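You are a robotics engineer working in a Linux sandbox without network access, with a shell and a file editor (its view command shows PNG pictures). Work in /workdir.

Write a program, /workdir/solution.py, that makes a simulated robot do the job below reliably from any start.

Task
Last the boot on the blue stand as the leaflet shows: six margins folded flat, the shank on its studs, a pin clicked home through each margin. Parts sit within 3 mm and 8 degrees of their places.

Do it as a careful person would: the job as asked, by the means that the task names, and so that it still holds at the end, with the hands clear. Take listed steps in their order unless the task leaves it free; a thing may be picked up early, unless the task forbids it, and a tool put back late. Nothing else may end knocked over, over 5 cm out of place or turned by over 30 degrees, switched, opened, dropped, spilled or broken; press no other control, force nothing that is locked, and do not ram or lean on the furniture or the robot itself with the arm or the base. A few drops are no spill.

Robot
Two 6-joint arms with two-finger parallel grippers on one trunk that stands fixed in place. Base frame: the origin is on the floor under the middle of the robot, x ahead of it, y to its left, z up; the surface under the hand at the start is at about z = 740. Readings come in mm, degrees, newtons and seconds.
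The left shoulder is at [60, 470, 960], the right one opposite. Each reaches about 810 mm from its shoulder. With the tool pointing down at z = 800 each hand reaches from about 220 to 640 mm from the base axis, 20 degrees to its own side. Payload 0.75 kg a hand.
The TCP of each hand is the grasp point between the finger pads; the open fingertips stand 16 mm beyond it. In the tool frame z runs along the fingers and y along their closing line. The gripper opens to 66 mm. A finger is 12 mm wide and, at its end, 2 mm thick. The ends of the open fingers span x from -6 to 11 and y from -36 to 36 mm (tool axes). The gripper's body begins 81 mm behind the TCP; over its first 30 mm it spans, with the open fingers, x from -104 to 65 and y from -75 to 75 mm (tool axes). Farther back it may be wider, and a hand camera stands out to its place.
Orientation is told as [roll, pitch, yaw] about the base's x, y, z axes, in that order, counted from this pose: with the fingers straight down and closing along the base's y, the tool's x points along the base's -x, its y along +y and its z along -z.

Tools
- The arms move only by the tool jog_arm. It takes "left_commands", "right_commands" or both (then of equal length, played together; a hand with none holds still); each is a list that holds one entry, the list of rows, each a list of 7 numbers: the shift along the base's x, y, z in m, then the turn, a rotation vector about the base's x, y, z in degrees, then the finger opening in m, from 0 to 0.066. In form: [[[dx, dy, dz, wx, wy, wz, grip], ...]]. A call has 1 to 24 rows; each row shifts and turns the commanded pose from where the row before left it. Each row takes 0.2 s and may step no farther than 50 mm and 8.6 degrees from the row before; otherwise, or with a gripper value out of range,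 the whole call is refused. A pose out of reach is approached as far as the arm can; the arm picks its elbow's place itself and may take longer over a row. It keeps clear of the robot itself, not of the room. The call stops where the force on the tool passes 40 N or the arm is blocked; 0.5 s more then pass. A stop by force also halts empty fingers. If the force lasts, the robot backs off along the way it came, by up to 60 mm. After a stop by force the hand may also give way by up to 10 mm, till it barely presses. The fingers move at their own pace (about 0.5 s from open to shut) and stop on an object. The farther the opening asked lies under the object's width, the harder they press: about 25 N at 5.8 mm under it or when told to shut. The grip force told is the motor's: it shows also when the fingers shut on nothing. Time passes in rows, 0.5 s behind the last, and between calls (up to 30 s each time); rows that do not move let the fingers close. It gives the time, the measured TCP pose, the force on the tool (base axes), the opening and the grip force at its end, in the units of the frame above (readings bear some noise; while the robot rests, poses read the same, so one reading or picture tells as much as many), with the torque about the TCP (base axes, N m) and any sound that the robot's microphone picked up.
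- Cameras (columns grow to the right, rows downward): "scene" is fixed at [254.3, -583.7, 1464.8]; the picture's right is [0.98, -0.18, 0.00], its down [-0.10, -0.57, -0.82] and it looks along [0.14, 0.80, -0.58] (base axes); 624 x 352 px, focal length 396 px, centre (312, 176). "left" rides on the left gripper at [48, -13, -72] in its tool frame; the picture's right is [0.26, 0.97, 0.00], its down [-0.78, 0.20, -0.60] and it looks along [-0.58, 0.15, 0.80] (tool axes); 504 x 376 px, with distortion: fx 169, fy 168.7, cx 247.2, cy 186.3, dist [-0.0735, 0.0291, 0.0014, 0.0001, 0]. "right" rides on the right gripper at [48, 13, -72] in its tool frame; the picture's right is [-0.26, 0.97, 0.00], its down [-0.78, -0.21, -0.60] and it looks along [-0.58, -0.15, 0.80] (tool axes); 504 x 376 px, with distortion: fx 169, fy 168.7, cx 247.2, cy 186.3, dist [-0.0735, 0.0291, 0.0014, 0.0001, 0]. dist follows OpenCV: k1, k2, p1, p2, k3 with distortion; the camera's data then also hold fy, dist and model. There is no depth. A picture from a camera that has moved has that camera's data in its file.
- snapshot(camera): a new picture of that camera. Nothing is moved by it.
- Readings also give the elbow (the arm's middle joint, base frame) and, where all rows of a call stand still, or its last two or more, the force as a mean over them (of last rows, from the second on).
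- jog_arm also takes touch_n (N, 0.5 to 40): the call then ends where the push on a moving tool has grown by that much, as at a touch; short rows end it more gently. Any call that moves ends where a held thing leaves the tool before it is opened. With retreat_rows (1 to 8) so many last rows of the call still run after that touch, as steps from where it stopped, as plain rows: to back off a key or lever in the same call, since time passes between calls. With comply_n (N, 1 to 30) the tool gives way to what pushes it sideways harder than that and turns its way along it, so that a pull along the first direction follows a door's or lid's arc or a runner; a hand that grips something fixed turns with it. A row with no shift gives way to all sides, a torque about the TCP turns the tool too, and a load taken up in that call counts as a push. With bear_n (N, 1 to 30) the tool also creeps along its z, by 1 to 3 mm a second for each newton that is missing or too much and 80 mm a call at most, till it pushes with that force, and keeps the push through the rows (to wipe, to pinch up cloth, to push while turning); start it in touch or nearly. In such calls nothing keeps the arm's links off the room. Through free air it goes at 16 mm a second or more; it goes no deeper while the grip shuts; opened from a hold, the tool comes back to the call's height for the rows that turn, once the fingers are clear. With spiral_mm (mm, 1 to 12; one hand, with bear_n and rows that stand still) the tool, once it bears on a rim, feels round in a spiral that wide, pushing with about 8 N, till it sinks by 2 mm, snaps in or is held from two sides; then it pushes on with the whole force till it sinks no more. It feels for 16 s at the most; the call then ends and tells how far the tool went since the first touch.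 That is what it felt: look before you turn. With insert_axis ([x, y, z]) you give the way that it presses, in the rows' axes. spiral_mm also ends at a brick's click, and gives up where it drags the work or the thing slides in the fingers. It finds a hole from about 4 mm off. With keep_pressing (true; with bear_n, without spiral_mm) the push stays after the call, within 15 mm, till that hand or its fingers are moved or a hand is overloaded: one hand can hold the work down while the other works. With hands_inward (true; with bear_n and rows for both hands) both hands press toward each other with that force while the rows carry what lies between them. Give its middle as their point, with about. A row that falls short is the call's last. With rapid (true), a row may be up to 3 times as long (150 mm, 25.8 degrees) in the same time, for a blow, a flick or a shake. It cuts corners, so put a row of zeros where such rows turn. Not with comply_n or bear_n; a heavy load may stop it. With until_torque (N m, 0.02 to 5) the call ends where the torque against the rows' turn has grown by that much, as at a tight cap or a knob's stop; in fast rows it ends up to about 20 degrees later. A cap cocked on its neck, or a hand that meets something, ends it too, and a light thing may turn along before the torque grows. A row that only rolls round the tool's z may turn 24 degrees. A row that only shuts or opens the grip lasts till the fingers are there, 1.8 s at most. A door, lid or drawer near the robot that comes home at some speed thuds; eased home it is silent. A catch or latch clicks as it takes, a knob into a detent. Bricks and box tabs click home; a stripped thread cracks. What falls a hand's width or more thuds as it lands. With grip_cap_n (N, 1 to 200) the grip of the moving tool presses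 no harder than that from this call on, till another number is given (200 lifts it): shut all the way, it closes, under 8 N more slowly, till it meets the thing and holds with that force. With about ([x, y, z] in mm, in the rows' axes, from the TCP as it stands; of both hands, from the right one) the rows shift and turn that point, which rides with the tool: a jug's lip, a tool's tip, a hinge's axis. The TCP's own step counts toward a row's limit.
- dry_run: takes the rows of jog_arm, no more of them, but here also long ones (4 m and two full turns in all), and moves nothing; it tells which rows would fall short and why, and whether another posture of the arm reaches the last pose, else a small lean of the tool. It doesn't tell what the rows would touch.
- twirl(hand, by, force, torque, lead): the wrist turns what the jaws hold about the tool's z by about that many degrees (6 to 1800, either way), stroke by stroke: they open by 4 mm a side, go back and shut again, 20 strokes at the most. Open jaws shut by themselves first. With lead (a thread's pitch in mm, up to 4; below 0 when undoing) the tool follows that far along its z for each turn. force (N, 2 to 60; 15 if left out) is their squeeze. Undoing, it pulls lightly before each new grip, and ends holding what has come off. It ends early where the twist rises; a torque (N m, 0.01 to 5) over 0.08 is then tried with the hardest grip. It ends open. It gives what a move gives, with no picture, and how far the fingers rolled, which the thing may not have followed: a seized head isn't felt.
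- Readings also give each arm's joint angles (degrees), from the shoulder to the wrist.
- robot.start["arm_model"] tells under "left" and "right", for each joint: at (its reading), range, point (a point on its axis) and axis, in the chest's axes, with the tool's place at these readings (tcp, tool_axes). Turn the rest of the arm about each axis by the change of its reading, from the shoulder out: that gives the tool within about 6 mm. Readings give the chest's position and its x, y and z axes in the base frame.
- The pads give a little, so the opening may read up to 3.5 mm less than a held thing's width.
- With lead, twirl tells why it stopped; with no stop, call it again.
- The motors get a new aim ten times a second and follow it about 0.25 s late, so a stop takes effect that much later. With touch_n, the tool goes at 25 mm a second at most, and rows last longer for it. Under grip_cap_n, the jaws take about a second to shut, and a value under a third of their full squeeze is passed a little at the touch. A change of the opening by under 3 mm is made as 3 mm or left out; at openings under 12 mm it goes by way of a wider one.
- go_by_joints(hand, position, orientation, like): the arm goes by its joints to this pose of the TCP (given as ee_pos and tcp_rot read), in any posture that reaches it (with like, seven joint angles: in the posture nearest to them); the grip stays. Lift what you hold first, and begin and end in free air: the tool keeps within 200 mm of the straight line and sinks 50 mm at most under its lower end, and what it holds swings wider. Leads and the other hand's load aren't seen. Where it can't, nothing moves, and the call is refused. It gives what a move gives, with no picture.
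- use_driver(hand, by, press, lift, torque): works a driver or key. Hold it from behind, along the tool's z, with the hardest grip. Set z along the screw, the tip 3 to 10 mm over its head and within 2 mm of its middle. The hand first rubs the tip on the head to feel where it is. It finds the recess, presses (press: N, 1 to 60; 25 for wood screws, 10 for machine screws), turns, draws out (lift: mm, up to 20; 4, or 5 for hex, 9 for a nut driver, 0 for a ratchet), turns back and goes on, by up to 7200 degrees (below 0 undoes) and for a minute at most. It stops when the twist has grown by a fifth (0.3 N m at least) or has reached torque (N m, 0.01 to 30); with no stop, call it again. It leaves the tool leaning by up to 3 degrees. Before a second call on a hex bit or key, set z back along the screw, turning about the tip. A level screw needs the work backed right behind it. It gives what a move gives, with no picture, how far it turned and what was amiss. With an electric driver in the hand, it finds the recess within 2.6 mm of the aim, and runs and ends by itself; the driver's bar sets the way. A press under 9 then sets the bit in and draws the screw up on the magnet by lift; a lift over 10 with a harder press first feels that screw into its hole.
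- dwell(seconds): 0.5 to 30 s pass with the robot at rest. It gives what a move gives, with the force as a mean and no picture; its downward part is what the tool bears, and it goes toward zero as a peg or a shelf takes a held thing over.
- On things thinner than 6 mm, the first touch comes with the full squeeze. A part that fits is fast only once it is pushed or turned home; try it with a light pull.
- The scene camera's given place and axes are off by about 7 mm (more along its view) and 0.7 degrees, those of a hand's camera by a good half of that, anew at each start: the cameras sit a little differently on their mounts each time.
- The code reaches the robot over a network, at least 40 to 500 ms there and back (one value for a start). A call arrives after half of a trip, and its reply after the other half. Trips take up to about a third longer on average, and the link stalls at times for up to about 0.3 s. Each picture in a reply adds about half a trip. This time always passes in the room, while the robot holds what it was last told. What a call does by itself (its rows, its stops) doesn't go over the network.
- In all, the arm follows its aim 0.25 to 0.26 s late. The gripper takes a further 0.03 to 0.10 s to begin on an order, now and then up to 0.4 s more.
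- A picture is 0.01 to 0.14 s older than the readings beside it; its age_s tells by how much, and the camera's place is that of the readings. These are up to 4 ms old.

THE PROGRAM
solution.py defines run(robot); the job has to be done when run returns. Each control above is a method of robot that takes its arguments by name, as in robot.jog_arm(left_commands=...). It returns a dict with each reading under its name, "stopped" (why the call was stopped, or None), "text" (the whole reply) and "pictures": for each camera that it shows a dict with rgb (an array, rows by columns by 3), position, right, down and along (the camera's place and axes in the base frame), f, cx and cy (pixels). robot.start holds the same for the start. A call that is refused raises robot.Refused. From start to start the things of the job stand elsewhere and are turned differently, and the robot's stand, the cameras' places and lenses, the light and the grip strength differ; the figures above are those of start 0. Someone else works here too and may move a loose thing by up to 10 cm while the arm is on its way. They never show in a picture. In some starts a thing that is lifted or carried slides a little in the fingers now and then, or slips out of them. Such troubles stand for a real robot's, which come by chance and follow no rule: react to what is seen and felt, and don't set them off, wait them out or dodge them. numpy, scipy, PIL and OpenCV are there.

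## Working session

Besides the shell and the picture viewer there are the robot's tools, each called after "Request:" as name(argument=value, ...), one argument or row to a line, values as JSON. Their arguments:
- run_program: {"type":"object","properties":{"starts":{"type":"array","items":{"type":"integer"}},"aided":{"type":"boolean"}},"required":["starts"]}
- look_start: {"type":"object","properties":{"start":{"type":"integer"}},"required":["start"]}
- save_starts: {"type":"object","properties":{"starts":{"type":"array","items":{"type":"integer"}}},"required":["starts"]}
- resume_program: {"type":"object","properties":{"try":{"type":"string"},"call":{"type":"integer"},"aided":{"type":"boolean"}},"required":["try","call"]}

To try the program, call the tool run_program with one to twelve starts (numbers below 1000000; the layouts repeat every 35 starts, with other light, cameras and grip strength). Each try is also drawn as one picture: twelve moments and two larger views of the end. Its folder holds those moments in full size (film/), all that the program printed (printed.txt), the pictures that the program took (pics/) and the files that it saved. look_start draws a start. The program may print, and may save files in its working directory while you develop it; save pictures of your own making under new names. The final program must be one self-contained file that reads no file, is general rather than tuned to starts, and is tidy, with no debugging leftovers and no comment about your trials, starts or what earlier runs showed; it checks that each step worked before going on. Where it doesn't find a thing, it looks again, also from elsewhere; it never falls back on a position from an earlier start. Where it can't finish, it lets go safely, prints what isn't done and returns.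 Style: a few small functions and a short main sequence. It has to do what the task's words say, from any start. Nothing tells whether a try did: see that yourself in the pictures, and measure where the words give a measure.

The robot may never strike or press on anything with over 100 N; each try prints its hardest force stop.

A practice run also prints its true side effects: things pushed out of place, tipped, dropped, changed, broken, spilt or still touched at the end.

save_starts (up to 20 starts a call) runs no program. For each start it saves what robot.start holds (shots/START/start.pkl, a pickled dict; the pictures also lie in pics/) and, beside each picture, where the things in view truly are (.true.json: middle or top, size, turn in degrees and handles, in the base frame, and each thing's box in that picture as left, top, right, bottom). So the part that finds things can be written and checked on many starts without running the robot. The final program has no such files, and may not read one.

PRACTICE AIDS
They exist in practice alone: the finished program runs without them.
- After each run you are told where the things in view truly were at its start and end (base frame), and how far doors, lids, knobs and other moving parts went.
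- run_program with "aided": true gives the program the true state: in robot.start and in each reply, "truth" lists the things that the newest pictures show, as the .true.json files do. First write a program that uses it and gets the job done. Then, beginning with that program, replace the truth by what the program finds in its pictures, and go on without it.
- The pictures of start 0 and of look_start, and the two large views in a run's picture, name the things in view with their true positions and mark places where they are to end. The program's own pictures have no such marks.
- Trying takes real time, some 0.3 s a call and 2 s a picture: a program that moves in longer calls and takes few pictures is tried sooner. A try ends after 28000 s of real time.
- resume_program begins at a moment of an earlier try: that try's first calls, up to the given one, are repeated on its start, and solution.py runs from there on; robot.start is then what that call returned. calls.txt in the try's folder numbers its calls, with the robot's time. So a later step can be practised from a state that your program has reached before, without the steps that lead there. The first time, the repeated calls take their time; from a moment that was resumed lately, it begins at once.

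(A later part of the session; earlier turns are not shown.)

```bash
def add(s, view, rays, marks, blur): _add(s, view, rays, marks, blur); note('sight', view.k, view.arm.side, list(map(int, marks)), view.raw.round()); LOG['notes'].append((view.k, np.array(rays), list(marks), blur))
Calibration.add = add
def main(robot):
    left, right, room = Arm(robot, 'left'), Arm(robot, 'right'), Room()
    views = calibrate(left, right, room)
    print(left.error, right.error, room.boot.at, bearing(room.boot.axes[:, 0])); print(np.array(room.pins))
    LOG['boot'] = tuple(room.boot); LOG['pins'] = room.pins
    S = [t for v in LOG['views'] for t in v['truth'] if 'shank' in t['name']][-1]; S = np.array(S['centre'])
    for arm in (left, right):
        for h in ((-20, -80) if arm is left else (20, 80)):
            try: look(arm, room, S, 130, held_like(h, 10))
            except Trouble as e: print(e)
        park(arm, room)
run = guard(main)
EOF
cat > mk.sh <<'EOF'
#!/bin/sh
cd /workdir && cat src/p[0-9]*.py > src/lib.py && cat src/lib.py src/dbg.py "$@" > solution.py && python -c "import ast;ast.parse(open('solution.py').read())"
EOF
chmod +x mk.sh; ./mk.sh src/t1.py
cat > dev/off.py <<'EOF'
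# offline helpers: rebuild views from a try's log
import sys,pickle,glob; sys.path.insert(0,'/workdir/src')
from lib import *
import lib
np.set_printoptions(precision=2, suppress=True, linewidth=190)
class FakeArm:
    def __init__(s,side,mount,error): s.side,s.mount,s.error=side,Pose(*mount),error; s.raw=np.zeros(6)
def load(run,final=True):
    if not run.startswith('runs'): run=glob.glob('/workdir/runs/%s*'%run)[0]
    L=pickle.load(open(run+'/log.pkl','rb')); arms={}; V=[]
    for k,v in enumerate(L['views']):
        a=arms.setdefault(v['side'],FakeArm(v['side'],v['mount'],L['errors'][v['side']])); a.raw=v['raw']
        p=dict(v['pic']); p['rgb']=cv2.imdecode(p['rgb'],1); w=View(a,p); w.k=k; w.log=v; V.append(w)
    return L,arms,V
def sheet(ims,cols,out='/workdir/v/a.png',scale=1):
    ims=[cv2.resize(np.clip(i,0,255).astype(np.uint8),None,fx=scale,fy=scale,interpolation=cv2.INTER_CUBIC if scale>1 else cv2.INTER_AREA) for i in ims]
    h=max(i.shape[0] for i in ims); w=max(i.shape[1] for i in ims); M=np.zeros((-(-len(ims)//cols)*h,cols*w,3),np.uint8)
    for k,i in enumerate(ims): M[k//cols*h:k//cols*h+i.shape[0],k%cols*w:k%cols*w+i.shape[1]]=i
    cv2.imwrite(out,M[...,::-1])
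def tag(v,t=None):
    im=v.rgb.astype(np.uint8).copy(); cv2.putText(im,str(v.k if t is None else t),(4,22),0,.7,(255,255,0),2); return im
EOF
cat > dev/dry.py <<'EOF'
# dry run of the planning with a perfect fake robot
from off import *
import time
class Ghost(Arm):
    def __init__(s,side,start):
        s.side=side; s.error=np.zeros(12); s.opening=s.width=66.; s.way=np.zeros(6); s.read(start); s.rows=0
        s.mount=Pose(np.array([48.4,-12.6 if side=='left' else 12.6,-72.4]),np.eye(3)); s.aim=s.raw
    def follow(s,path,hold=0,touching=False): s.raw=path[-1]; s.rows+=len(path)
    def snap(s): return None
if __name__=='__main__':
  from lay import layout
  for n in (0,7,21,34,3):
    st=pickle.load(open('shots/%d/start.pkl'%n,'rb')); L,R=Ghost('left',st),Ghost('right',st); room=Room(); t=time.time()
    park(R,room); travel(L,room,Pose(np.array([420,220,1100.]),attitude(0,15)))
    room.boot=Pose(layout(n)['B'].astype(float),np.eye(3))
    for h,tl in ((0, 0), (-50, 10), (-100, 20), (-140, -10), (-70, 40), (-20, -20), (50, -10), (40, 30), (10, 50)):
        look(L,room,room.boot([0,-10,0]),130,held_like(h,tl),20)
        if n in(0,34): print(h,tl,L.q.round(),L.tool.at.round(),L.rows)
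    for A in (L,R):
        for v in overviews(A,room): print(n,A.side,A.q.round(),A.tool(A.mount.at).round(),A.rows)
        park(A,room)
    print(time.time()-t)
EOF
python dev/dry.py
```

```text
0 0 [-26.  18.  74.   0.  88. -26.] [ 464.  277. 1019.] 13
-50 10 [-22.  12.  84.  -6.  77.  39.] [ 465.  285. 1018.] 26
-100 20 [-20.  19.  73. -10.  86.  80.] [ 478.  278. 1018.] 35
-140 -10 [-34.  17.  75.  10.  85. 105.] [ 456.  242. 1018.] 45
-70 40 [ -8.   8.  95. -31.  69.  81.] [ 466.  316. 1006.] 59
-20 -20 [-25.  18.  73.   0.  89.  -5.] [ 468.  275. 1019.] 76
50 -10 [-20.  17.  76. -10.  89. -80.] [ 461.  287. 1018.] 92
40 30 [-40.  11.  88.  20.  79. -83.] [ 428.  252. 1014.] 100
10 50 [-38.  -6. 112.  23.  51. -48.] [ 412.  277. 1006.] 109
0 left [  3.  22.  79. -31.  77.  89.] [ 513.  467. 1027.] 134
0 left [-39.   0. 112.   0.  68. -19.] [ 272.  260. 1020.] 157
0 left [-54.  21.  83.   0.  76.   6.] [ 295.  139. 1020.] 166
0 left [-51.  29.  76.   5.  55. -13.] [355.  81. 977.] 173
0 left [-74.  33.  77.  30.  56. -68.] [210. -26. 945.] 185
0 right [53. 18. 87.  0. 75. 53.] [ 277. -106. 1020.] 34
0 right [42. 19. 92. -1. 49.  2.] [ 375. -173.  977.] 45
0 right [59. 32. 66.  0. 71. -1.] [ 301.  -52. 1003.] 53
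0 right [ 41.  37.  69.  13.  46. -26.] [ 450. -104.  945.] 61
0.6005616188049316
7 left [ -3.  33.  61. -30.  80.  80.] [ 563.  417. 1027.] 144
7 left [-40.  13.  95.   0.  72. -20.] [ 322.  210. 1020.] 165
7 left [-48.  25.  79.  -6.  68.  34.] [ 361.  145. 1003.] 178
7 left [-60.  39.  65.  23.  54. -50.] [340.  -6. 945.] 195
7 left [-75.  42.  69.  42.  52. -77.] [229. -65. 906.] 202
7 right [44. 18. 88.  0. 74. 44.] [ 327. -156. 1020.] 29
7 right [32. 21. 90.  3. 50. -9.] [ 425. -223.  977.] 40
7 right [ 51.  30.  71.   2.  70. -10.] [ 351. -102. 1003.] 48
7 right [ 31.  33.  85.  38.  31. -57.] [ 484. -182.  906.] 58
0.5847415924072266
21 left [ -1.  13.  83. -20.  81.  82.] [ 472.  464. 1072.] 132
21 left [-38. -13. 126.   0.  67. -18.] [ 222.  310. 1020.] 153
21 left [-55.   8. 101.   0.  70.   5.] [ 245.  189. 1020.] 162
21 left [-52.  16.  97.   6.  47. -16.] [305. 131. 977.] 169
21 left [-72.  26.  82.  18.  61. -60.] [196.  11. 977.] 179
21 right [62. 21. 82.  0. 76. 62.] [ 227.  -56. 1020.] 35
21 right [51. 19. 92. -5. 49. 14.] [ 325. -123.  977.] 46
21 right [67. 24. 84. -3. 52.  8.] [229. -40. 977.] 54
21 right [ 49.  37.  69.   8.  45. -15.] [400. -54. 945.] 63
0.590540885925293
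0 0 [-58.  26.  65.  13.  74. -39.] [ 385.   38. 1014.] 21
-50 10 [-53.  23.  69.   5.  69. -14.] [ 394.   46. 1014.] 28
-100 20 [-38.  29.  63. -27.  74.  66.] [ 434.   62. 1006.] 44
-140 -10 [-67.  32.  59.  28.  78. 110.] [ 360.    1. 1005.] 65
-70 40 [-42.  20.  78. -21.  59.  45.] [ 416.   66. 1006.] 86
-20 -20 [-58.  26.  65.  13.  74. -39.] [ 385.   38. 1014.] 103
50 -10 [-37.  36.  52. -30.  88. -97.] [ 428.   66. 1005.] 121
40 30 [-67.  40.  45.  30.  93. -85.] [ 361.    8. 1006.] 135
10 50 [-66.  27.  68.  28.  74. -71.] [ 362.   27. 1006.] 141
34 left [-29.  24.  76. -26.  63.  59.] [ 463.  217. 1027.] 166
34 left [-72.  23.  81.   8.  69. -54.] [ 177.   26. 1003.] 190
34 left [-73.  36.  65.   5.  60. -15.] [199. -32. 977.] 199
34 left [-80.  33.  73.  34.  47. -57.] [178. -62. 973.] 208
34 left [-94.  43.  68.  55.  49. -84.] [  71. -109.  911.] 215
34 right [ 25. -19. 131.   0.  67.  25.] [ 227. -356. 1020.] 17
34 right [ 14.   0. 114.   5.  57. -28.] [ 359. -395. 1003.] 28
34 right [ 40.  -9. 125.   4.  55. -22.] [ 251. -302. 1003.] 36
34 right [ 15.   9. 116.  34.  39. -69.] [ 400. -354.  945.] 46
0.6974649429321289
3 left [-10.  23.  77. -30.  72.  78.] [ 513.  367. 1027.] 148
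3 left [-50.  13.  95.   0.  72. -30.] [ 272.  160. 1020.] 171
3 left [-56.  26.  76.  -4.  68.  25.] [ 311.   95. 1003.] 184
3 left [-63.  16.  87.  15.  50. -30.] [ 262.   59. 1027.] 196
3 left [-86.  50.  64.  57.  57. -95.] [ 155. -106.  862.] 209
3 right [ 43.   5. 106.   0.  69.  43.] [ 277. -206. 1020.] 27
3 right [32. 19. 88.  2. 63. -9.] [ 409. -245. 1003.] 38
3 right [52. 16. 92.  2. 62. -9.] [ 301. -152. 1003.] 46
3 right [ 32.  26.  88.  21.  41. -42.] [ 450. -204.  945.] 54
0.7061634063720703
```

```bash
cd /workdir && ls && ls src dev runs && cat mk.sh && cat src/p1_arm.py
```

```text
dev
mk.sh
mont.py
pics
runs
shots
solution.py
src
start0
tab.py
up.py
v
dev:
V.pkl
a10.py
a11.py
a12.py
a13.py
a14.py
a2.py
a3.py
a3b.py
a4.py
a5.py
a6.py
a7.py
a8.py
a9.py
cam.py
core.py
dry.py
e1.py
e10.py
e2.py
e3.py
e4.py
e5.py
e6.py
e7.py
e8.py
e9.py
kin.py
lay.py
off.py
plot.py
xlib.py

runs:
002_start1
004_start0
005_start0
005_start1
006_start0
006_start2
007_start0
008_start0
009_start0
010_start0
011_start0
012_start0
013_start0

src:
dbg.py
lib.py
p1_arm.py
p2_room.py
p3_see.py
t1.py
#!/bin/sh
cd /workdir && cat src/p[0-9]*.py > src/lib.py && cat src/lib.py src/dbg.py "$@" > solution.py && python -c "import ast;ast.parse(open('solution.py').read())"
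"""Last the boot: fold six margins, set the shank on its studs, click six pins home.

Lengths are in mm, angles in degrees, forces in N. The arms first calibrate themselves with
their hand cameras; everything is then looked at again just before it is touched.
"""
from collections import namedtuple
from itertools import combinations, product

import cv2
import numpy as np
from scipy import ndimage, optimize

RAD = np.pi / 180
UP = np.array([0, 0, 1.])
TABLE, SOLE = 740., 916.


class Trouble(Exception):
    """A step did not come off."""


# ---------------------------------------------------------------- geometry

def rx(a):
    c, s = np.cos(a * RAD), np.sin(a * RAD)
    return np.array([[1, 0, 0], [0, c, -s], [0, s, c]])


def ry(a):
    c, s = np.cos(a * RAD), np.sin(a * RAD)
    return np.array([[c, 0, s], [0, 1, 0], [-s, 0, c]])


def rz(a):
    c, s = np.cos(a * RAD), np.sin(a * RAD)
    return np.array([[c, -s, 0], [s, c, 0], [0, 0, 1]])


def turn(vector):
    return cv2.Rodrigues(np.asarray(vector, float) * RAD)[0]


def rotvec(R):
    return cv2.Rodrigues(R)[0].ravel() / RAD


def norm(v):
    return np.linalg.norm(v, axis=-1)


def unit(v):
    return np.asarray(v, float) / norm(v)[..., None]


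def bearing(v):
    return np.arctan2(v[1], v[0]) / RAD


def attitude(heading, tilt):
    """Tool axes with a level closing line; tilt > 0 leans the fingertips ahead, camera side low."""
    return rz(heading) @ ry(-tilt) @ np.diag([-1., 1., -1.])


class Pose(namedtuple('Pose', 'at axes')):
    """A place and three axes (the columns). A part's first axis runs along it, a pin's to its point."""

    def __call__(self, local):
        return self.at + np.asarray(local, float) @ self.axes.T

    def __mul__(self, other):
        return Pose(self(other.at), self.axes @ other.axes)

    def inverse(self):
        return Pose(-self.at @ self.axes, self.axes.T)

    def moved(self, shift):
        return Pose(self.at + shift, self.axes)


# ---------------------------------------------------------------- the arms

SHOULDER = {'left': np.array([60, 470, 960.]), 'right': np.array([60, -470, 960.])}
UPPER, BEND, FORE, HAND = 305.94, 11.31, 300., 199.8
FLANGE = np.array([[0, 0, 1.], [0, 1, 0], [-1, 0, 0]])
LOW, HIGH = np.array([[-170, -100, 8, -160, 8, -168.], [170, 72, 160, 160, 120, 168.]])
SOFT = np.array([0.5, 0.26, 0.15, 1., 0.3, 1.])      # degrees that each joint gives per N m
TIP = np.array([3.4, 0, 16.])                        # middle of the fingers' ends, tool frame
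TIP_EDGE = np.array([4.9, 0, 0])                     # from there to a fingertip's corner


def chain(side, q):
    """The tool's pose, and a point and the direction of each joint's axis."""
    waist = rz(q[0])
    forearm = waist @ ry(q[1] + q[2] - 90)
    rolled = forearm @ rx(q[3])
    axes = rolled @ ry(q[4]) @ rx(q[5]) @ FLANGE
    shoulder = SHOULDER[side]
    elbow = shoulder + UPPER * (waist @ ry(q[1] + BEND))[:, 2]
    wrist = elbow + FORE * forearm[:, 0]
    return (Pose(wrist + HAND * axes[:, 2], axes), np.array([shoulder, shoulder, elbow, wrist, wrist, wrist]),
            np.array([UP, waist[:, 1], waist[:, 1], forearm[:, 0], rolled[:, 1], axes[:, 2]]))


def jacobian(side, q, point=(0, 0, 0)):
    tool, places, axes = chain(side, q)
    return np.vstack([np.cross(axes, tool(point) - places).T * RAD, axes.T])


def joints_for(side, tool):
    """Joint angles for a tool pose; None if it is out of reach."""
    w = tool([0, 0, -HAND]) - SHOULDER[side]
    d = norm(w)
    if not 120 < d < UPPER + FORE - 6:
        return None
    waist = bearing(w)
    shoulder = (np.arctan2(norm(w[:2]), w[2]) - np.arccos((UPPER**2 + d**2 - FORE**2) / (2 * UPPER * d))) / RAD - BEND
    elbow = np.arccos((d**2 - UPPER**2 - FORE**2) / (2 * UPPER * FORE)) / RAD + BEND
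    M = (rz(waist) @ ry(shoulder + elbow - 90)).T @ tool.axes @ FLANGE.T
    q = np.array([waist, shoulder, elbow, bearing([-M[2, 0], M[1, 0]]),
                  np.arccos(np.clip(M[0, 0], -1, 1)) / RAD, bearing([M[0, 2], M[0, 1]])])
    return q if (q > LOW).all() and (q < HIGH).all() else None


def slack(side, q):
    """How far each joint's aim lies from where it rests, and its play in friction to either side."""
    tool, places, _ = chain(side, q)
    arms = 0.74 * places[2] + 1.21 * places[3] + 76 * tool.axes[:, 2] - 1.95 * places[0]
    load = 9.81e-3 * norm(arms[:2])
    return (np.array([0, -0.05 - 0.13 * load, -0.1, 0, 0, 0]),
            np.array([0.13, 0.5 + 0.08 * load, 0.45, 0.17, 0.24, 0.13]))


def placed(point, at, axes):
    """The tool pose with these axes that has this point of the tool at that place."""
    return Pose(at - axes @ point, axes)


class Arm:
    """One arm. `error` holds the calibration: six joint offsets, the camera's shift and its turn."""

    def __init__(self, robot, side):
        self.robot, self.side = robot, side
        self.error, self.opening, self.way = np.zeros(12), 66., np.zeros(6)
        self.read(robot.start)
        self.aim = self.raw + slack(side, self.raw)[0]
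        picture = robot.start['pictures'][side]
        U, _, V = np.linalg.svd(np.array([picture['right'], picture['down'], picture['along']]).T)
        self.mount = Pose(np.array([48.4, -12.6 if side == 'left' else 12.6, -72.4]), self.tool.axes.T @ U @ V)

    @property
    def q(self):
        return self.raw + self.error[:6]

    @property
    def tool(self):
        return chain(self.side, self.q)[0]

    def read(self, reply):
        side = self.side
        q = np.delete(reply[side + '_joint angles'], 2) * ([-1, 1, 1, -1, 1, -1] if side == 'left' else 1)
        tool, J = chain(side, q)[0], jacobian(side, q)
        roll, pitch, yaw = reply[side + '_tcp_rot']
        axes = rz(yaw) @ ry(pitch) @ rx(roll) @ attitude(0, 0)
        miss = np.r_[reply[side + '_ee_pos'] - tool.at, rotvec(axes @ tool.axes.T)]
        self.raw = q + np.linalg.solve(J.T @ J + np.eye(6), J.T @ miss)
        self.width = reply[side + '_gripper_width']
        self.stopped, self.clicked = reply.get('stopped'), 'heard: snap' in reply.get('text', '')

    def send(self, aims, hold=0):
        """Lead the motors through these joint aims, then stand still for some rows."""
        rows, last = [], chain(self.side, self.aim)[0]
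        for aim in aims:
            tool = chain(self.side, aim)[0]
            shift, spin = tool.at - last.at, rotvec(tool.axes @ last.axes.T)
            n = int(max(norm(shift) / 48, norm(spin) / 8.3)) + 1
            rows += [[*map(float, shift / n / 1000), *map(float, spin / n), self.opening / 1000]] * n
            last, self.aim = tool, aim
        rows += [[0.] * 6 + [self.opening / 1000]] * hold
        for first in range(0, len(rows), 24):
            self.read(self.robot.jog_arm(**{self.side + '_commands': [rows[first:first + 24]]}))
            if self.stopped:
                self.aim = self.raw.copy()
                return

    def follow(self, path, hold=0, touching=False):
        """Go through these joint angles, aiming ahead of each joint by its sag and friction."""
        before, reached, aim, aims = self.q, self.q, self.aim, []
        for q in path:
            sag, play = slack(self.side, q)
            moves = np.abs(q - reached) > 0.05
            self.way = np.where(moves, np.sign(q - reached), self.way)
            reached = np.where(moves, q, reached)
            aim = np.where(moves, q - self.error[:6] + sag + self.way * play, aim)
            aims.append(aim)
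        self.send(aims, hold)
        if not touching and not self.stopped:
            sag, play = slack(self.side, self.q)
            lead = self.aim - self.raw - sag
            usual = np.where(np.abs(self.q - before) > 0.15, self.way * play, lead.clip(-play, play))
            self.aim = self.aim - 0.7 * (lead - usual)

    def joints(self, tool):
        q = joints_for(self.side, tool)
        if q is None:
            raise Trouble('the %s arm does not reach that far' % self.side)
        return q

    def glide(self, goal, step=6., touching=False):
        """Go to a tool pose along a straight line. A stretched arm's friction may stop it on the way."""
        for _ in range(3):
            start = self.tool.at
            n = int(norm(goal.at - start) / step) + 1
            self.follow([self.joints(Pose(start + (goal.at - start) * k / n, goal.axes)) for k in range(1, n + 1)],
                        touching=touching)
            if touching or not self.stopped:
                return

    def nudge(self, point, at, touching=False):
        """Bring a point of the tool a few mm on, sparing the stiff joints a change of direction."""
        J, miss = jacobian(self.side, self.q, point)[:3], at - self.tool(point)
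        ease = np.array([1, 0.15, 0.5, 1.5, 2, 0.3])
        for _ in range(2):
            step = ease * (J.T @ np.linalg.solve(J @ np.diag(ease) @ J.T + 0.02 * np.eye(3), miss))
            ease = ease * np.where(step * self.way < 0, [0.6, 0.05, 0.2, 0.7, 0.6, 1], 1)
        self.follow([self.q + step], touching=touching)

    def settle(self, goal, point=TIP, within=0.5):
        """Bring a point of the tool to where it is in the goal pose, in free air."""
        q = self.joints(goal)
        for _ in range(6):
            miss, askew = norm(goal(point) - self.tool(point)), norm(rotvec(goal.axes @ self.tool.axes.T))
            if miss > 4 or askew > 1.6:
                self.follow([q])
            elif miss > within:
                self.nudge(point, goal(point))
            else:
                return

    def press(self, force, point, ahead=0.5):
        """Push with a point of the tool, and go on by `ahead` if what it touches gives way."""
        J = jacobian(self.side, self.q, point)
        sag, play = slack(self.side, self.q)
        step = np.linalg.solve(J.T @ J + 1e-3 * np.eye(6), J[:3].T @ unit(force))
        self.way = np.sign(step)
        aim = self.raw + sag + (step / 0.03).clip(-1, 1) * play + step * ahead + SOFT * (J[:3].T @ force) / RAD / 1000
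        self.send([(self.aim + aim) / 2, aim], hold=1)

    def relax(self):
        self.send([self.raw + slack(self.side, self.raw)[0]], hold=1)

    def grip(self, opening):
        if opening != self.opening:
            self.opening = float(opening)
            self.send([], hold=3)

    def snap(self):
        return View(self, self.robot.snapshot(camera=self.side)['pictures'][self.side])
```

```bash
cd /workdir && cat src/p2_room.py && cat src/p3_see.py
```

```text
# ---------------------------------------------------------------- keeping clear of things

# Balls that cover the gripper: x, y, z in the tool frame, radius, and the gap to keep.
HAND_BALLS = np.array([[-78, 0, -112, 30, 12], [-95, 0, -135, 32, 12], [-45, 0, -125, 28, 12], [0, 50, -100, 26, 12],
                       [0, -50, -100, 26, 12], [0, 0, -105, 35, 12], [46, 0, -88, 21, 12], [0, 0, -150, 35, 15]])
FINGER_BALLS = np.array([[0.8, 1, 13, 2.2, 1.5], [6, 1, 13, 2.2, 1.5], [3, 3, 4, 5, 2], [2, 8, -12, 10, 4],
                         [0, 15, -40, 18, 8], [0, 20, -68, 23, 10]])
# Boxes: low corner, high corner, rounding. The boot's are told from the middle of its sole, toe to -y,
# the pin block's from the table under the middle of the shank on its rails, with x along the shank.
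STAND_BOXES = [([-46, -135, -66], [46, 112, 4], 20), ([-40, -10, -176], [40, 115, -40], 25),
               ([-14, -108, -176], [14, -76, -50], 10), ([-48, -150, -186], [48, 120, -167], 0)]
UPRIGHT_BOX = ([-42, -80, -10], [42, 80, 24], 4)
BLOCK_BOXES = [([-52, -120, -10], [52, -48, 20], 0), ([-52, -48, -10], [52, 24, 6], 0),
               ([-35, -27, 0], [-27, 27, 20], 0), ([27, -27, 0], [35, 27, 20], 0)]
PIN_BOX = ([-9, -9, -7], [9, 9, 7], 6)


def balls(side, q, opening):
    """Middles, radii and wanted gaps of the balls that cover hand and forearm."""
    tool, places, _ = chain(side, q)
    finger = FINGER_BALLS + [0, opening / 2, 0, 0, 0]
    table = np.vstack([finger, finger * [1, -1, 1, 1, 1], HAND_BALLS])
    forearm = np.linspace(places[3], places[2], 7)
    return np.vstack([tool(table[:, :3]), forearm]), np.r_[table[:, 3], [33] * 7], np.r_[table[:, 4], [15] * 7]


class Room:
    """What is known of the table: the boot, the pin block and the loose pins."""

    def __init__(self):
        self.boot, self.block, self.pins = None, None, []
        self.bristling = True        # margins or pins stand up from the sole
        self.farthest = 0.           # the leaflet stands beyond whatever lies on the table

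    def obstacles(self, but=None):
        """A function that tells how far points are from everything except the pin at `but`."""
        boxes = [(self.boot, box) for box in STAND_BOXES + [UPRIGHT_BOX] * self.bristling] if self.boot else []
        boxes += [(self.block, box) for box in BLOCK_BOXES] if self.block else []
        boxes += [(Pose(pin, np.eye(3)), PIN_BOX) for pin in self.pins if but is None or norm(pin - but) > 12]
        foot = max(self.boot.at[0] + 115, self.farthest + 45) if self.boot else 560
        middle = np.array([pose(np.add(low, high) / 2) for pose, (low, high, _) in boxes]).reshape(-1, 3)
        axes = np.array([pose.axes for pose, _ in boxes]).reshape(-1, 3, 3)
        half = np.array([np.subtract(high, low) / 2 - round_ for _, (low, high, round_) in boxes]).reshape(-1, 1, 3)
        rounding = np.array([box[2] for _, box in boxes]).reshape(-1, 1)

        def distance(points):
            height = points[:, 2] - TABLE
            leaflet = np.maximum(0.86 * (foot - points[:, 0]) + 0.51 * height, height - 270)
            out = np.abs((points - middle[:, None]) @ axes) - half
            to_boxes = norm(np.maximum(out, 0)) + np.minimum(out.max(2, initial=-99), 0) - rounding
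            return np.vstack([height, leaflet, to_boxes]).min(0)
        return distance

    def overhang(self, point):
        """How far a point is too near the table's front edge for a thing that may fall."""
        return max(0., self.boot.at[0] - 165 - point[0])


def strain(side, tool, distance, opening, margin=0.):
    """How awkward a tool pose is: stretched, near a joint's end or near an obstacle. inf if impossible."""
    q = joints_for(side, tool)
    if q is None:
        return np.inf
    middles, radii, wanted = balls(side, q, opening)
    gaps = distance(middles) - radii
    if gaps.min() < margin - 3:
        return np.inf
    stretch = norm(tool([0, 0, -HAND]) - SHOULDER[side])
    return ((max(0, stretch - 520) / 25) ** 2 + (max(0, 30 - q[4]) / 8) ** 2
            + ((np.maximum(0, 8 - np.minimum(q - LOW, HIGH - q)) / 3) ** 2).sum()
            + 4 * (np.maximum(0, 1 - (gaps - margin) / wanted) ** 2).sum())


def lifted(side, q):
    """Postures over this one, drawn in as far as is needed, to pass things by."""
    tool = chain(side, q)[0]
    inward = unit((SHOULDER[side] - tool.at) * [1, 1, 0])
    found = [np.r_[q[0], -15, 95, q[3:]], np.r_[q[0], -15, 95, 0, 90, q[5]]]
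    for rise, pull in ((50, 0), (110, 0), (190, 0), (260, 0), (20, 70), (120, 90), (230, 110)):
        options = (tool.moved(rise * UP + (pull + more) * inward) for more in (0, 25, 50, 90))
        near = [pose for pose in options if norm(pose([0, 0, -HAND]) - SHOULDER[side]) < 565]
        found += [joints_for(side, pose) for pose in near[:1]]
    return [q for q in found if q is not None]


def steps(side, a, b):
    """Joint angles from a to b, a row's worth apart."""
    start, end = chain(side, a)[0], chain(side, b)[0]
    n = int(max(np.abs(b - a).max() / 6, norm(end.at - start.at) / 28, norm(rotvec(end.axes @ start.axes.T)) / 6)) + 1
    return list(np.linspace(a, b, n + 1)[1:])


def route(arm, room, goal):
    """The cheapest clear way to these joint angles, by up to two postures in between."""
    distance, side, costs = room.obstacles(), arm.side, {}
    stops = [arm.q, goal] + lifted(side, arm.q) + lifted(side, goal)
    carrying = arm.opening == 0 and arm.width > 5

    def gap(q):
        middles, radii, _ = balls(side, q, max(arm.width, arm.opening))
        return (distance(middles) - radii).min()
    least = min(8, gap(arm.q) - 3, gap(goal) - 3)

    def leg(i, j):
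        if (i, j) not in costs:
            path = steps(side, stops[i], stops[j])
            gaps = np.array([gap(q) for q in path])
            costs[i, j] = len(path) + 2 + ((np.maximum(0, 30 - gaps) / 5) ** 2).sum() + 1e4 * (gaps.min() < least)
            if carrying:
                costs[i, j] += sum(room.overhang(chain(side, q)[0].at) for q in path) / 10
        return costs[i, j]

    def total(way):
        return sum(leg(i, j) for i, j in zip(way, way[1:]))
    way = (0, 1)
    for more in (1, 2):
        if total(way) > len(steps(side, arm.q, goal)) + 14 * more:
            way = min([way] + [(0, *by, 1) for by in product(range(2, len(stops)), repeat=more)], key=total)
    if total(way) > 1e4:
        raise Trouble('the %s arm finds no clear way' % side)
    path = [q for i, j in zip(way, way[1:]) for q in steps(side, stops[i], stops[j])]
    before = path[-2] if len(path) > 1 else arm.q
    return path[:-1] + [before + (goal - before) * part for part in (0.55, 0.87, 1)]


def travel(arm, room, tool):
    """Take the tool to a pose through free air."""
    goal = arm.joints(tool)
    for _ in range(4):
        arm.follow(route(arm, room, goal), hold=1)
        if not arm.stopped and norm(arm.tool.at - tool.at) < 15:
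            return
    raise Trouble('the %s arm is held up on its way' % arm.side)


def park(arm, room):
    home = Pose(SHOULDER[arm.side] + [230, 0, 90], attitude(0, 0))
    if norm(arm.tool.at - home.at) > 30:
        travel(arm, room, home)


# ---------------------------------------------------------------- seeing

SIGHT = np.array([-0.26, 0, 0.966])      # the middle of the camera's free view past the fingers, tool frame
# The insole's holes (near toe to heel, far toe to heel) and the tack in its toe, told like the boot's boxes.
DOTS = np.array([[-29.1, -52.8, 0], [-23.8, 0.2, 0], [-19.7, 52.7, 0], [27.4, -52.9, 0], [24.1, 0.1, 0],
                 [20.5, 52.6, 0], [0.6, -91.4, -1]])


class View:
    """A hand camera's picture. Its place follows the arm's calibration."""

    def __init__(self, arm, picture):
        self.arm, self.raw = arm, arm.raw.copy()
        self.rgb = np.asarray(picture['rgb'], np.float32)
        self.lens = np.array([[picture['f'], 0, picture['cx'] - 0.5],
                              [0, picture.get('fy', picture['f']), picture['cy'] - 0.5], [0, 0, 1]])
        self.dist = np.array(picture.get('dist', np.zeros(5)), float)

    def camera(self, error=None):
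        error, mount = self.arm.error if error is None else error, self.arm.mount
        tool = chain(self.arm.side, self.raw + error[:6])[0]
        return tool * Pose(mount.at + error[6:9], mount.axes @ turn(error[9:12]))

    def rays(self, pixels):
        """Directions in the camera's frame, scaled to a depth of 1."""
        seen = (np.reshape(pixels, (-1, 2)) - self.lens[:2, 2]) / np.diag(self.lens)[:2]
        flat = seen
        for _ in range(12):
            flat = flat + seen - self.distorted(flat)
        return np.c_[flat, np.ones(len(flat))]

    def distorted(self, flat):
        k1, k2, p1, p2, k3 = self.dist
        x, y = flat[..., 0], flat[..., 1]
        r = np.minimum(x * x + y * y, 4.5)
        gain = 1 + r * (k1 + r * (k2 + r * k3))
        return np.stack([x * gain + 2 * p1 * x * y + p2 * (r + 2 * x * x), y * gain + p1 * (r + 2 * y * y) + 2 * p2 * x * y], -1)

    def flat(self, points):
        local = self.camera().inverse()(points)
        return local[..., :2] / np.maximum(local[..., 2:], 1e-3)

    def pixels(self, points):
        return self.distorted(self.flat(points)) * np.diag(self.lens)[:2] + self.lens[:2, 2]

    def colours(self, points):
        """The picture's colours at these places (rows by columns by 3); black outside it."""
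        pixels = self.pixels(points).clip(-9, 9999).astype(np.float32)
        return cv2.remap(self.rgb, pixels[..., 0], pixels[..., 1], cv2.INTER_LINEAR)

    def on_level(self, rays, height):
        camera = self.camera()
        rays = rays @ camera.axes.T
        return camera.at + rays * ((height - camera.at[2]) / np.minimum(rays[:, 2:], -1e-3))


def level_grid(middle, half, cell):
    """Places on a level rectangle, rows along x."""
    x, y = (np.arange(-h, h + cell, cell) for h in half)
    return middle + np.stack(np.meshgrid(x, y, [0.], indexing='ij'), -1)[:, :, 0]


def dark_dots(view):
    """Rays to the small dark dots on white ground."""
    grey = view.rgb.mean(2)
    ground = cv2.morphologyEx(grey, cv2.MORPH_CLOSE, cv2.getStructuringElement(cv2.MORPH_ELLIPSE, (13, 13)))
    labels, _ = ndimage.label((grey < 0.75 * ground) & (ground > 120))
    found = []
    for k, box in enumerate(ndimage.find_objects(labels), 1):
        box = tuple(slice(max(s.start - 3, 0), s.stop + 3) for s in box)
        dot = labels[box] == k
        blurred = ndimage.binary_dilation(dot)
        rim = grey[box][ndimage.binary_dilation(blurred, iterations=2) & ~blurred]
        colour = view.rgb[box][dot].mean(0) / view.rgb[box][~dot].mean(0) if not dot.all() else np.ones(3)
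        if 2 <= dot.sum() <= 130 and rim.min() > 0.7 * np.median(rim) and colour[0] - colour[2] < 0.1:
            row, column = ndimage.center_of_mass((1 - grey[box] / np.median(rim)).clip(1e-6) * blurred)
            found.append([column + box[1].start, row + box[0].start])
    return view.rays(found)


Blob = namedtuple('Blob', 'view ray size outline')


def red_blobs(view):
    """The whole red patches: the ray to the middle, the solid angle and the outline at a depth of 1."""
    red, green, blue = np.moveaxis(view.rgb, 2, 0)
    chroma = np.minimum(red - green, red - 2 * green + blue)
    labels, _ = ndimage.label(ndimage.binary_dilation(cv2.blur(chroma / (red + 20), (2, 2)) > 0.3))
    found = []
    for k, box in enumerate(ndimage.find_objects(labels), 1):
        if any(s.start < 2 or s.stop > n - 2 or s.stop - s.start > 130 for s, n in zip(box, labels.shape)):
            continue
        box = tuple(slice(s.start - 2, s.stop + 2) for s in box)
        patch = chroma[box] * ndimage.binary_dilation(labels[box] == k)
        cover = patch / np.maximum(cv2.dilate(patch, np.ones((5, 5))), 0.3 * patch.max() + 1)
        mask = cv2.resize(cover, None, fx=6, fy=6, interpolation=cv2.INTER_LINEAR) > 0.5
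        contours = cv2.findContours(mask.astype(np.uint8), cv2.RETR_EXTERNAL, cv2.CHAIN_APPROX_SIMPLE)[0]
        if mask.sum() < 36 * 5:
            continue
        hull = cv2.convexHull(max(contours, key=cv2.contourArea))[:, 0]
        outline = view.rays((hull + 0.5) / 6 - 0.5 + [box[1].start, box[0].start])[:, :2]
        m = cv2.moments((outline * 100).astype(np.float32))
        if m['m00'] > 0:
            ray = np.array([m['m10'] / m['m00'] / 100, m['m01'] / m['m00'] / 100, 1])
            found.append(Blob(view, ray, m['m00'] / 1e4 / norm(ray) ** 3, outline))
    return found


def pin_sized(blob, point):
    return 70 < blob.size * norm(point - blob.view.camera().at) ** 2 < 380


def triangulate(views):
    """The pins that two or more of these pictures agree on: the place of each and its blobs."""
    blobs = [blob for view in views for blob in red_blobs(view)]
    eyes = np.array([blob.view.camera().at for blob in blobs])
    rays = np.array([unit(blob.view.camera().axes @ blob.ray) for blob in blobs])

    def meeting(ids):
        across = np.eye(3) - rays[ids, :, None] * rays[ids, None]
        return np.linalg.solve(across.sum(0) + 1e-9 * np.eye(3), np.einsum('nij,nj->i', across, eyes[ids]))

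    def witnesses(point):
        miss = norm(np.cross(point - eyes, rays)) / (3 + 0.012 * norm(point - eyes))
        return [(k, miss[k]) for k in np.flatnonzero(miss < 1) if pin_sized(blobs[k], point)]
    options = []
    for i, j in combinations(range(len(blobs)), 2):
        if blobs[i].view is not blobs[j].view and rays[i] @ rays[j] < 0.99:
            point = meeting([i, j])
            if -8 < point[2] - TABLE < 40 or 0 < point[2] - SOLE < 25:
                seen = witnesses(point)
                options.append((sum(1.5 - miss for _, miss in seen) - abs(point[2] - TABLE - 6) / 400, [k for k, _ in seen]))
    pins, used = [], set()
    for _, ids in sorted(options, reverse=True):
        if len({blobs[k].view for k in ids}) >= 2 and not used & set(ids):
            used |= set(ids)
            point = meeting(ids)
            if all(norm(point - other) > 14 for other, _ in pins):
                pins.append((point, [blobs[k] for k in ids]))
    return pins


def match(seen, known, gate):
    """Pairs of seen and known points that agree but for a shift under `gate` and a slight turn."""
    best, pairs = 0, []
    for i, j in product(range(len(seen)), range(len(known))):
        shift = (known[j] - seen[i])[:2]
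        if norm(shift) < gate:
            miss = norm(seen[:, None, :2] + shift - known[:, :2]) / (3 + 0.09 * norm(known - known[j]))
            score = np.maximum(0, 1.5 - miss.min(0)).sum() - norm(shift) / gate
            if score > best:
                best, pairs = score, [(miss[:, k].argmin(), k) for k in range(len(known)) if miss[:, k].min() < 1]
    return pairs


def viewpoint(arm, room, target, far, prefer, margin=20.):
    """A clear tool pose that shows the target from about that far, with the lowest prefer(tool)."""
    distance, best = room.obstacles(but=target), (np.inf, None)
    for heading, tilt, stretch in product(range(-180, 180, 20), range(-30, 61, 10), (1, 1.4)):
        tool = placed(arm.mount.at + far * stretch * SIGHT, target, attitude(heading, tilt))
        cost = prefer(tool) + 8 * (stretch - 1)
        if cost < best[0]:
            line = np.linspace(target, tool(arm.mount.at), 16)[3:]
            cost += strain(arm.side, tool, distance, 66, margin) + 3 * np.maximum(0, 1 - distance(line) / 12).sum()
            best = min(best, (cost, tool), key=lambda option: option[0])
    return best


def look(arm, room, target, far, prefer, margin=20.):
    tool = viewpoint(arm, room, target, far, prefer, margin)[1]
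    if tool is None:
        raise Trouble('the %s camera gets no view' % arm.side)
    arm.opening = 66.
    travel(arm, room, tool)
    return arm.snap()


def held_like(heading, tilt):
    return lambda tool: (norm(rotvec(tool.axes @ attitude(heading, tilt).T)) / 14) ** 2


# ---------------------------------------------------------------- calibration

class Calibration:
    """Fits the arms' errors, the boot's pose and the pins' places to all that the cameras saw of them."""
    SPREAD = np.array([2.5, 1.5, 1.5, 2.5, 2.5, 2.5, 5, 5, 6, 0.5, 0.5, 0.5])

    def __init__(self, arms, room):
        self.arms, self.room, self.pins, self.sightings = arms, room, np.zeros((0, 3)), []

    def add(self, view, rays, marks, blur):
        """`marks` numbers the insole's dots first, then the pins; `blur` is how vague they are."""
        if len(marks):
            self.sightings.append((view, unit(np.array(rays)), np.array(marks), blur))

    def misses(self, x):
        errors = dict(zip(self.arms, x[:24].reshape(2, 12)))
        marks = np.vstack([Pose(x[24:27], rz(x[27]))(DOTS), x[28:].reshape(-1, 3)])
        out = [(x[:24].reshape(2, 12) / self.SPREAD).ravel(), [(x[26] - SOLE) / 1., x[27] / 10]]
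        for view, rays, ids, blur in self.sightings:
            local = view.camera(errors[view.arm]).inverse()(marks[ids])
            out.append(((unit(local) - rays) / (0.0012 + blur / norm(local))[:, None]).ravel())
        return np.concatenate(out + [(marks[len(DOTS):] - self.pins).ravel() / 30])

    def fit(self):
        boot = self.room.boot
        x = np.r_[np.ravel([arm.error for arm in self.arms]), boot.at, bearing(boot.axes[:, 0]), self.pins.ravel()]
        for scale in (20, 1.5):
            x = optimize.least_squares(self.misses, x, loss='soft_l1' if scale > 2 else 'cauchy', f_scale=scale,
                                       x_scale='jac', max_nfev=8, ftol=1e-3).x
        for arm, error in zip(self.arms, x[:24].reshape(2, 12)):
            arm.error = error
        self.room.boot, self.pins = Pose(x[24:27], rz(x[27])), x[28:].reshape(-1, 3)
        self.room.pins = list(self.pins)


def find_boot(left, room):
    """Set the boot's rough pose from a picture of its white insole in the dark upper."""
    cells = level_grid(np.zeros(3), (60, 150), 3.)
    for at, heading in (([420, 220, 1100], 0), ([400, 80, 1080], -25), ([470, 330, 1090], -10)):
        travel(left, room, Pose(np.array(at, float), attitude(heading, 15)))
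        grid = level_grid(np.array([470, at[1] - 30, SOLE]), (190, 360), 3.)
        grey, best = left.snap().colours(grid).mean(2), (0,)
        for yaw in range(-24, 25, 6):
            x, y, _ = np.moveaxis(cells @ rz(yaw), 2, 0)
            oval = (np.abs(x) / (29 - 0.05 * y)) ** 3 + (np.abs(y + 8) / 107) ** 3
            pattern = np.where(oval < 1, 1., np.where(oval < 3, -1., -0.2)).astype(np.float32)
            _, score, _, (column, row) = cv2.minMaxLoc(cv2.matchTemplate(grey, pattern, cv2.TM_CCOEFF_NORMED))
            best = max(best, (score, yaw, row, column))
        if best[0] > 0.5:
            room.boot = Pose(grid[best[2], best[3]] - cells[0, 0], rz(best[1]))
            return
    raise Trouble('the boot is not to be seen')


def calibrate_on_boot(left, room, calibration):
    good = 0
    for heading, tilt in ((0, 0), (-50, 10), (-100, 20), (-140, -10), (-70, 40), (-20, -20), (50, -10), (40, 30), (10, 50),
                          (-30, 30), (-90, 0), (20, 15), (-40, -10), (-110, 30)):
        view = look(left, room, room.boot([0, -10, 0]), 150 if good < 3 else 125, held_like(heading, tilt), 35 if good < 3 else 15)
        rays = dark_dots(view)
        pairs = match(view.on_level(rays, room.boot.at[2]), room.boot(DOTS), 30 if good < 5 else 15)
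        if len(pairs) >= (4 if good < 3 else 3):
            calibration.add(view, [rays[i] for i, _ in pairs], [j for _, j in pairs], 0.05)
            calibration.fit()
            good += 1
        if good == 9:
            break
    if good < 6:
        raise Trouble('the holes in the insole are not to be seen')


# Places on the table, told from the boot, with the hand's heading and tilt for a wide look at them.
OVERVIEWS = {'left': [(100, -90, -80, 20), (-120, -40, -10, 0), (-130, -200, -70, 0), (20, -300, -40, 20), (-60, -370, -10, 20)],
             'right': [(-110, -380, 10, 0), (40, -340, 40, 15), (-100, -220, 70, 10), (90, -200, 70, 30)]}


def overviews(arm, room):
    for x, y, heading, tilt in OVERVIEWS[arm.side]:
        yield look(arm, room, room.boot([x, y, TABLE - SOLE]), 290, held_like(heading, tilt), 35)


def calibrate_on_pins(right, room, calibration):
    """Bring the right arm into the left arm's frame, on the pins that the left camera has placed."""
    def add(view, gate):
        blobs = [blob for blob in red_blobs(view) if pin_sized(blob, view.on_level(blob.ray[None], TABLE + 8)[0])]
        rays = np.array([blob.ray for blob in blobs]).reshape(-1, 3)
        known = calibration.pins
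        eye = view.camera().at
        on_table = view.on_level((known - eye) @ view.camera().axes, TABLE + 8)
        pairs = match(view.on_level(rays, TABLE + 8), on_table, gate)
        if len(pairs) >= (3 if gate > 25 else 1):
            calibration.add(view, [rays[i] for i, _ in pairs], [len(DOTS) + j for _, j in pairs], 0.3)
            calibration.fit()
            return len(pairs)
        return 0
    count, views = 0, []
    for view in overviews(right, room):
        count += add(view, 60 if count < 8 else 20)
        views.append(view)
    near = sorted(room.pins, key=lambda pin: norm(pin - [330, -200, TABLE]))[:2]
    for k, (heading, tilt) in enumerate(((90, 20), (130, -10), (40, 40), (20, -20), (-30, 25), (-50, -10))):
        count += add(look(right, room, near[k % len(near)], 130, held_like(heading, tilt), 20), 20)
    if count < 12:
        raise Trouble('the right camera finds too few pins to calibrate on')
    return views


def calibrate(left, right, room):
    """Find the boot and the pins and calibrate both arms on them. Gives the wide pictures of the table."""
    calibration = Calibration((left, right), room)
    park(right, room)
    find_boot(left, room)
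    calibrate_on_boot(left, room, calibration)
    views = list(overviews(left, room))
    pins = [(at, blobs) for at, blobs in triangulate(views) if at[2] < TABLE + 40]
    calibration.pins = np.array([at for at, _ in pins]).reshape(-1, 3)
    for view in views:
        seen = [(blob.ray, len(DOTS) + k) for k, (_, blobs) in enumerate(pins) for blob in blobs if blob.view is view]
        calibration.add(view, [ray for ray, _ in seen], [k for _, k in seen], 0.3)
    calibration.fit()
    park(left, room)
    views += calibrate_on_pins(right, room, calibration)
    park(right, room)
    return views
```

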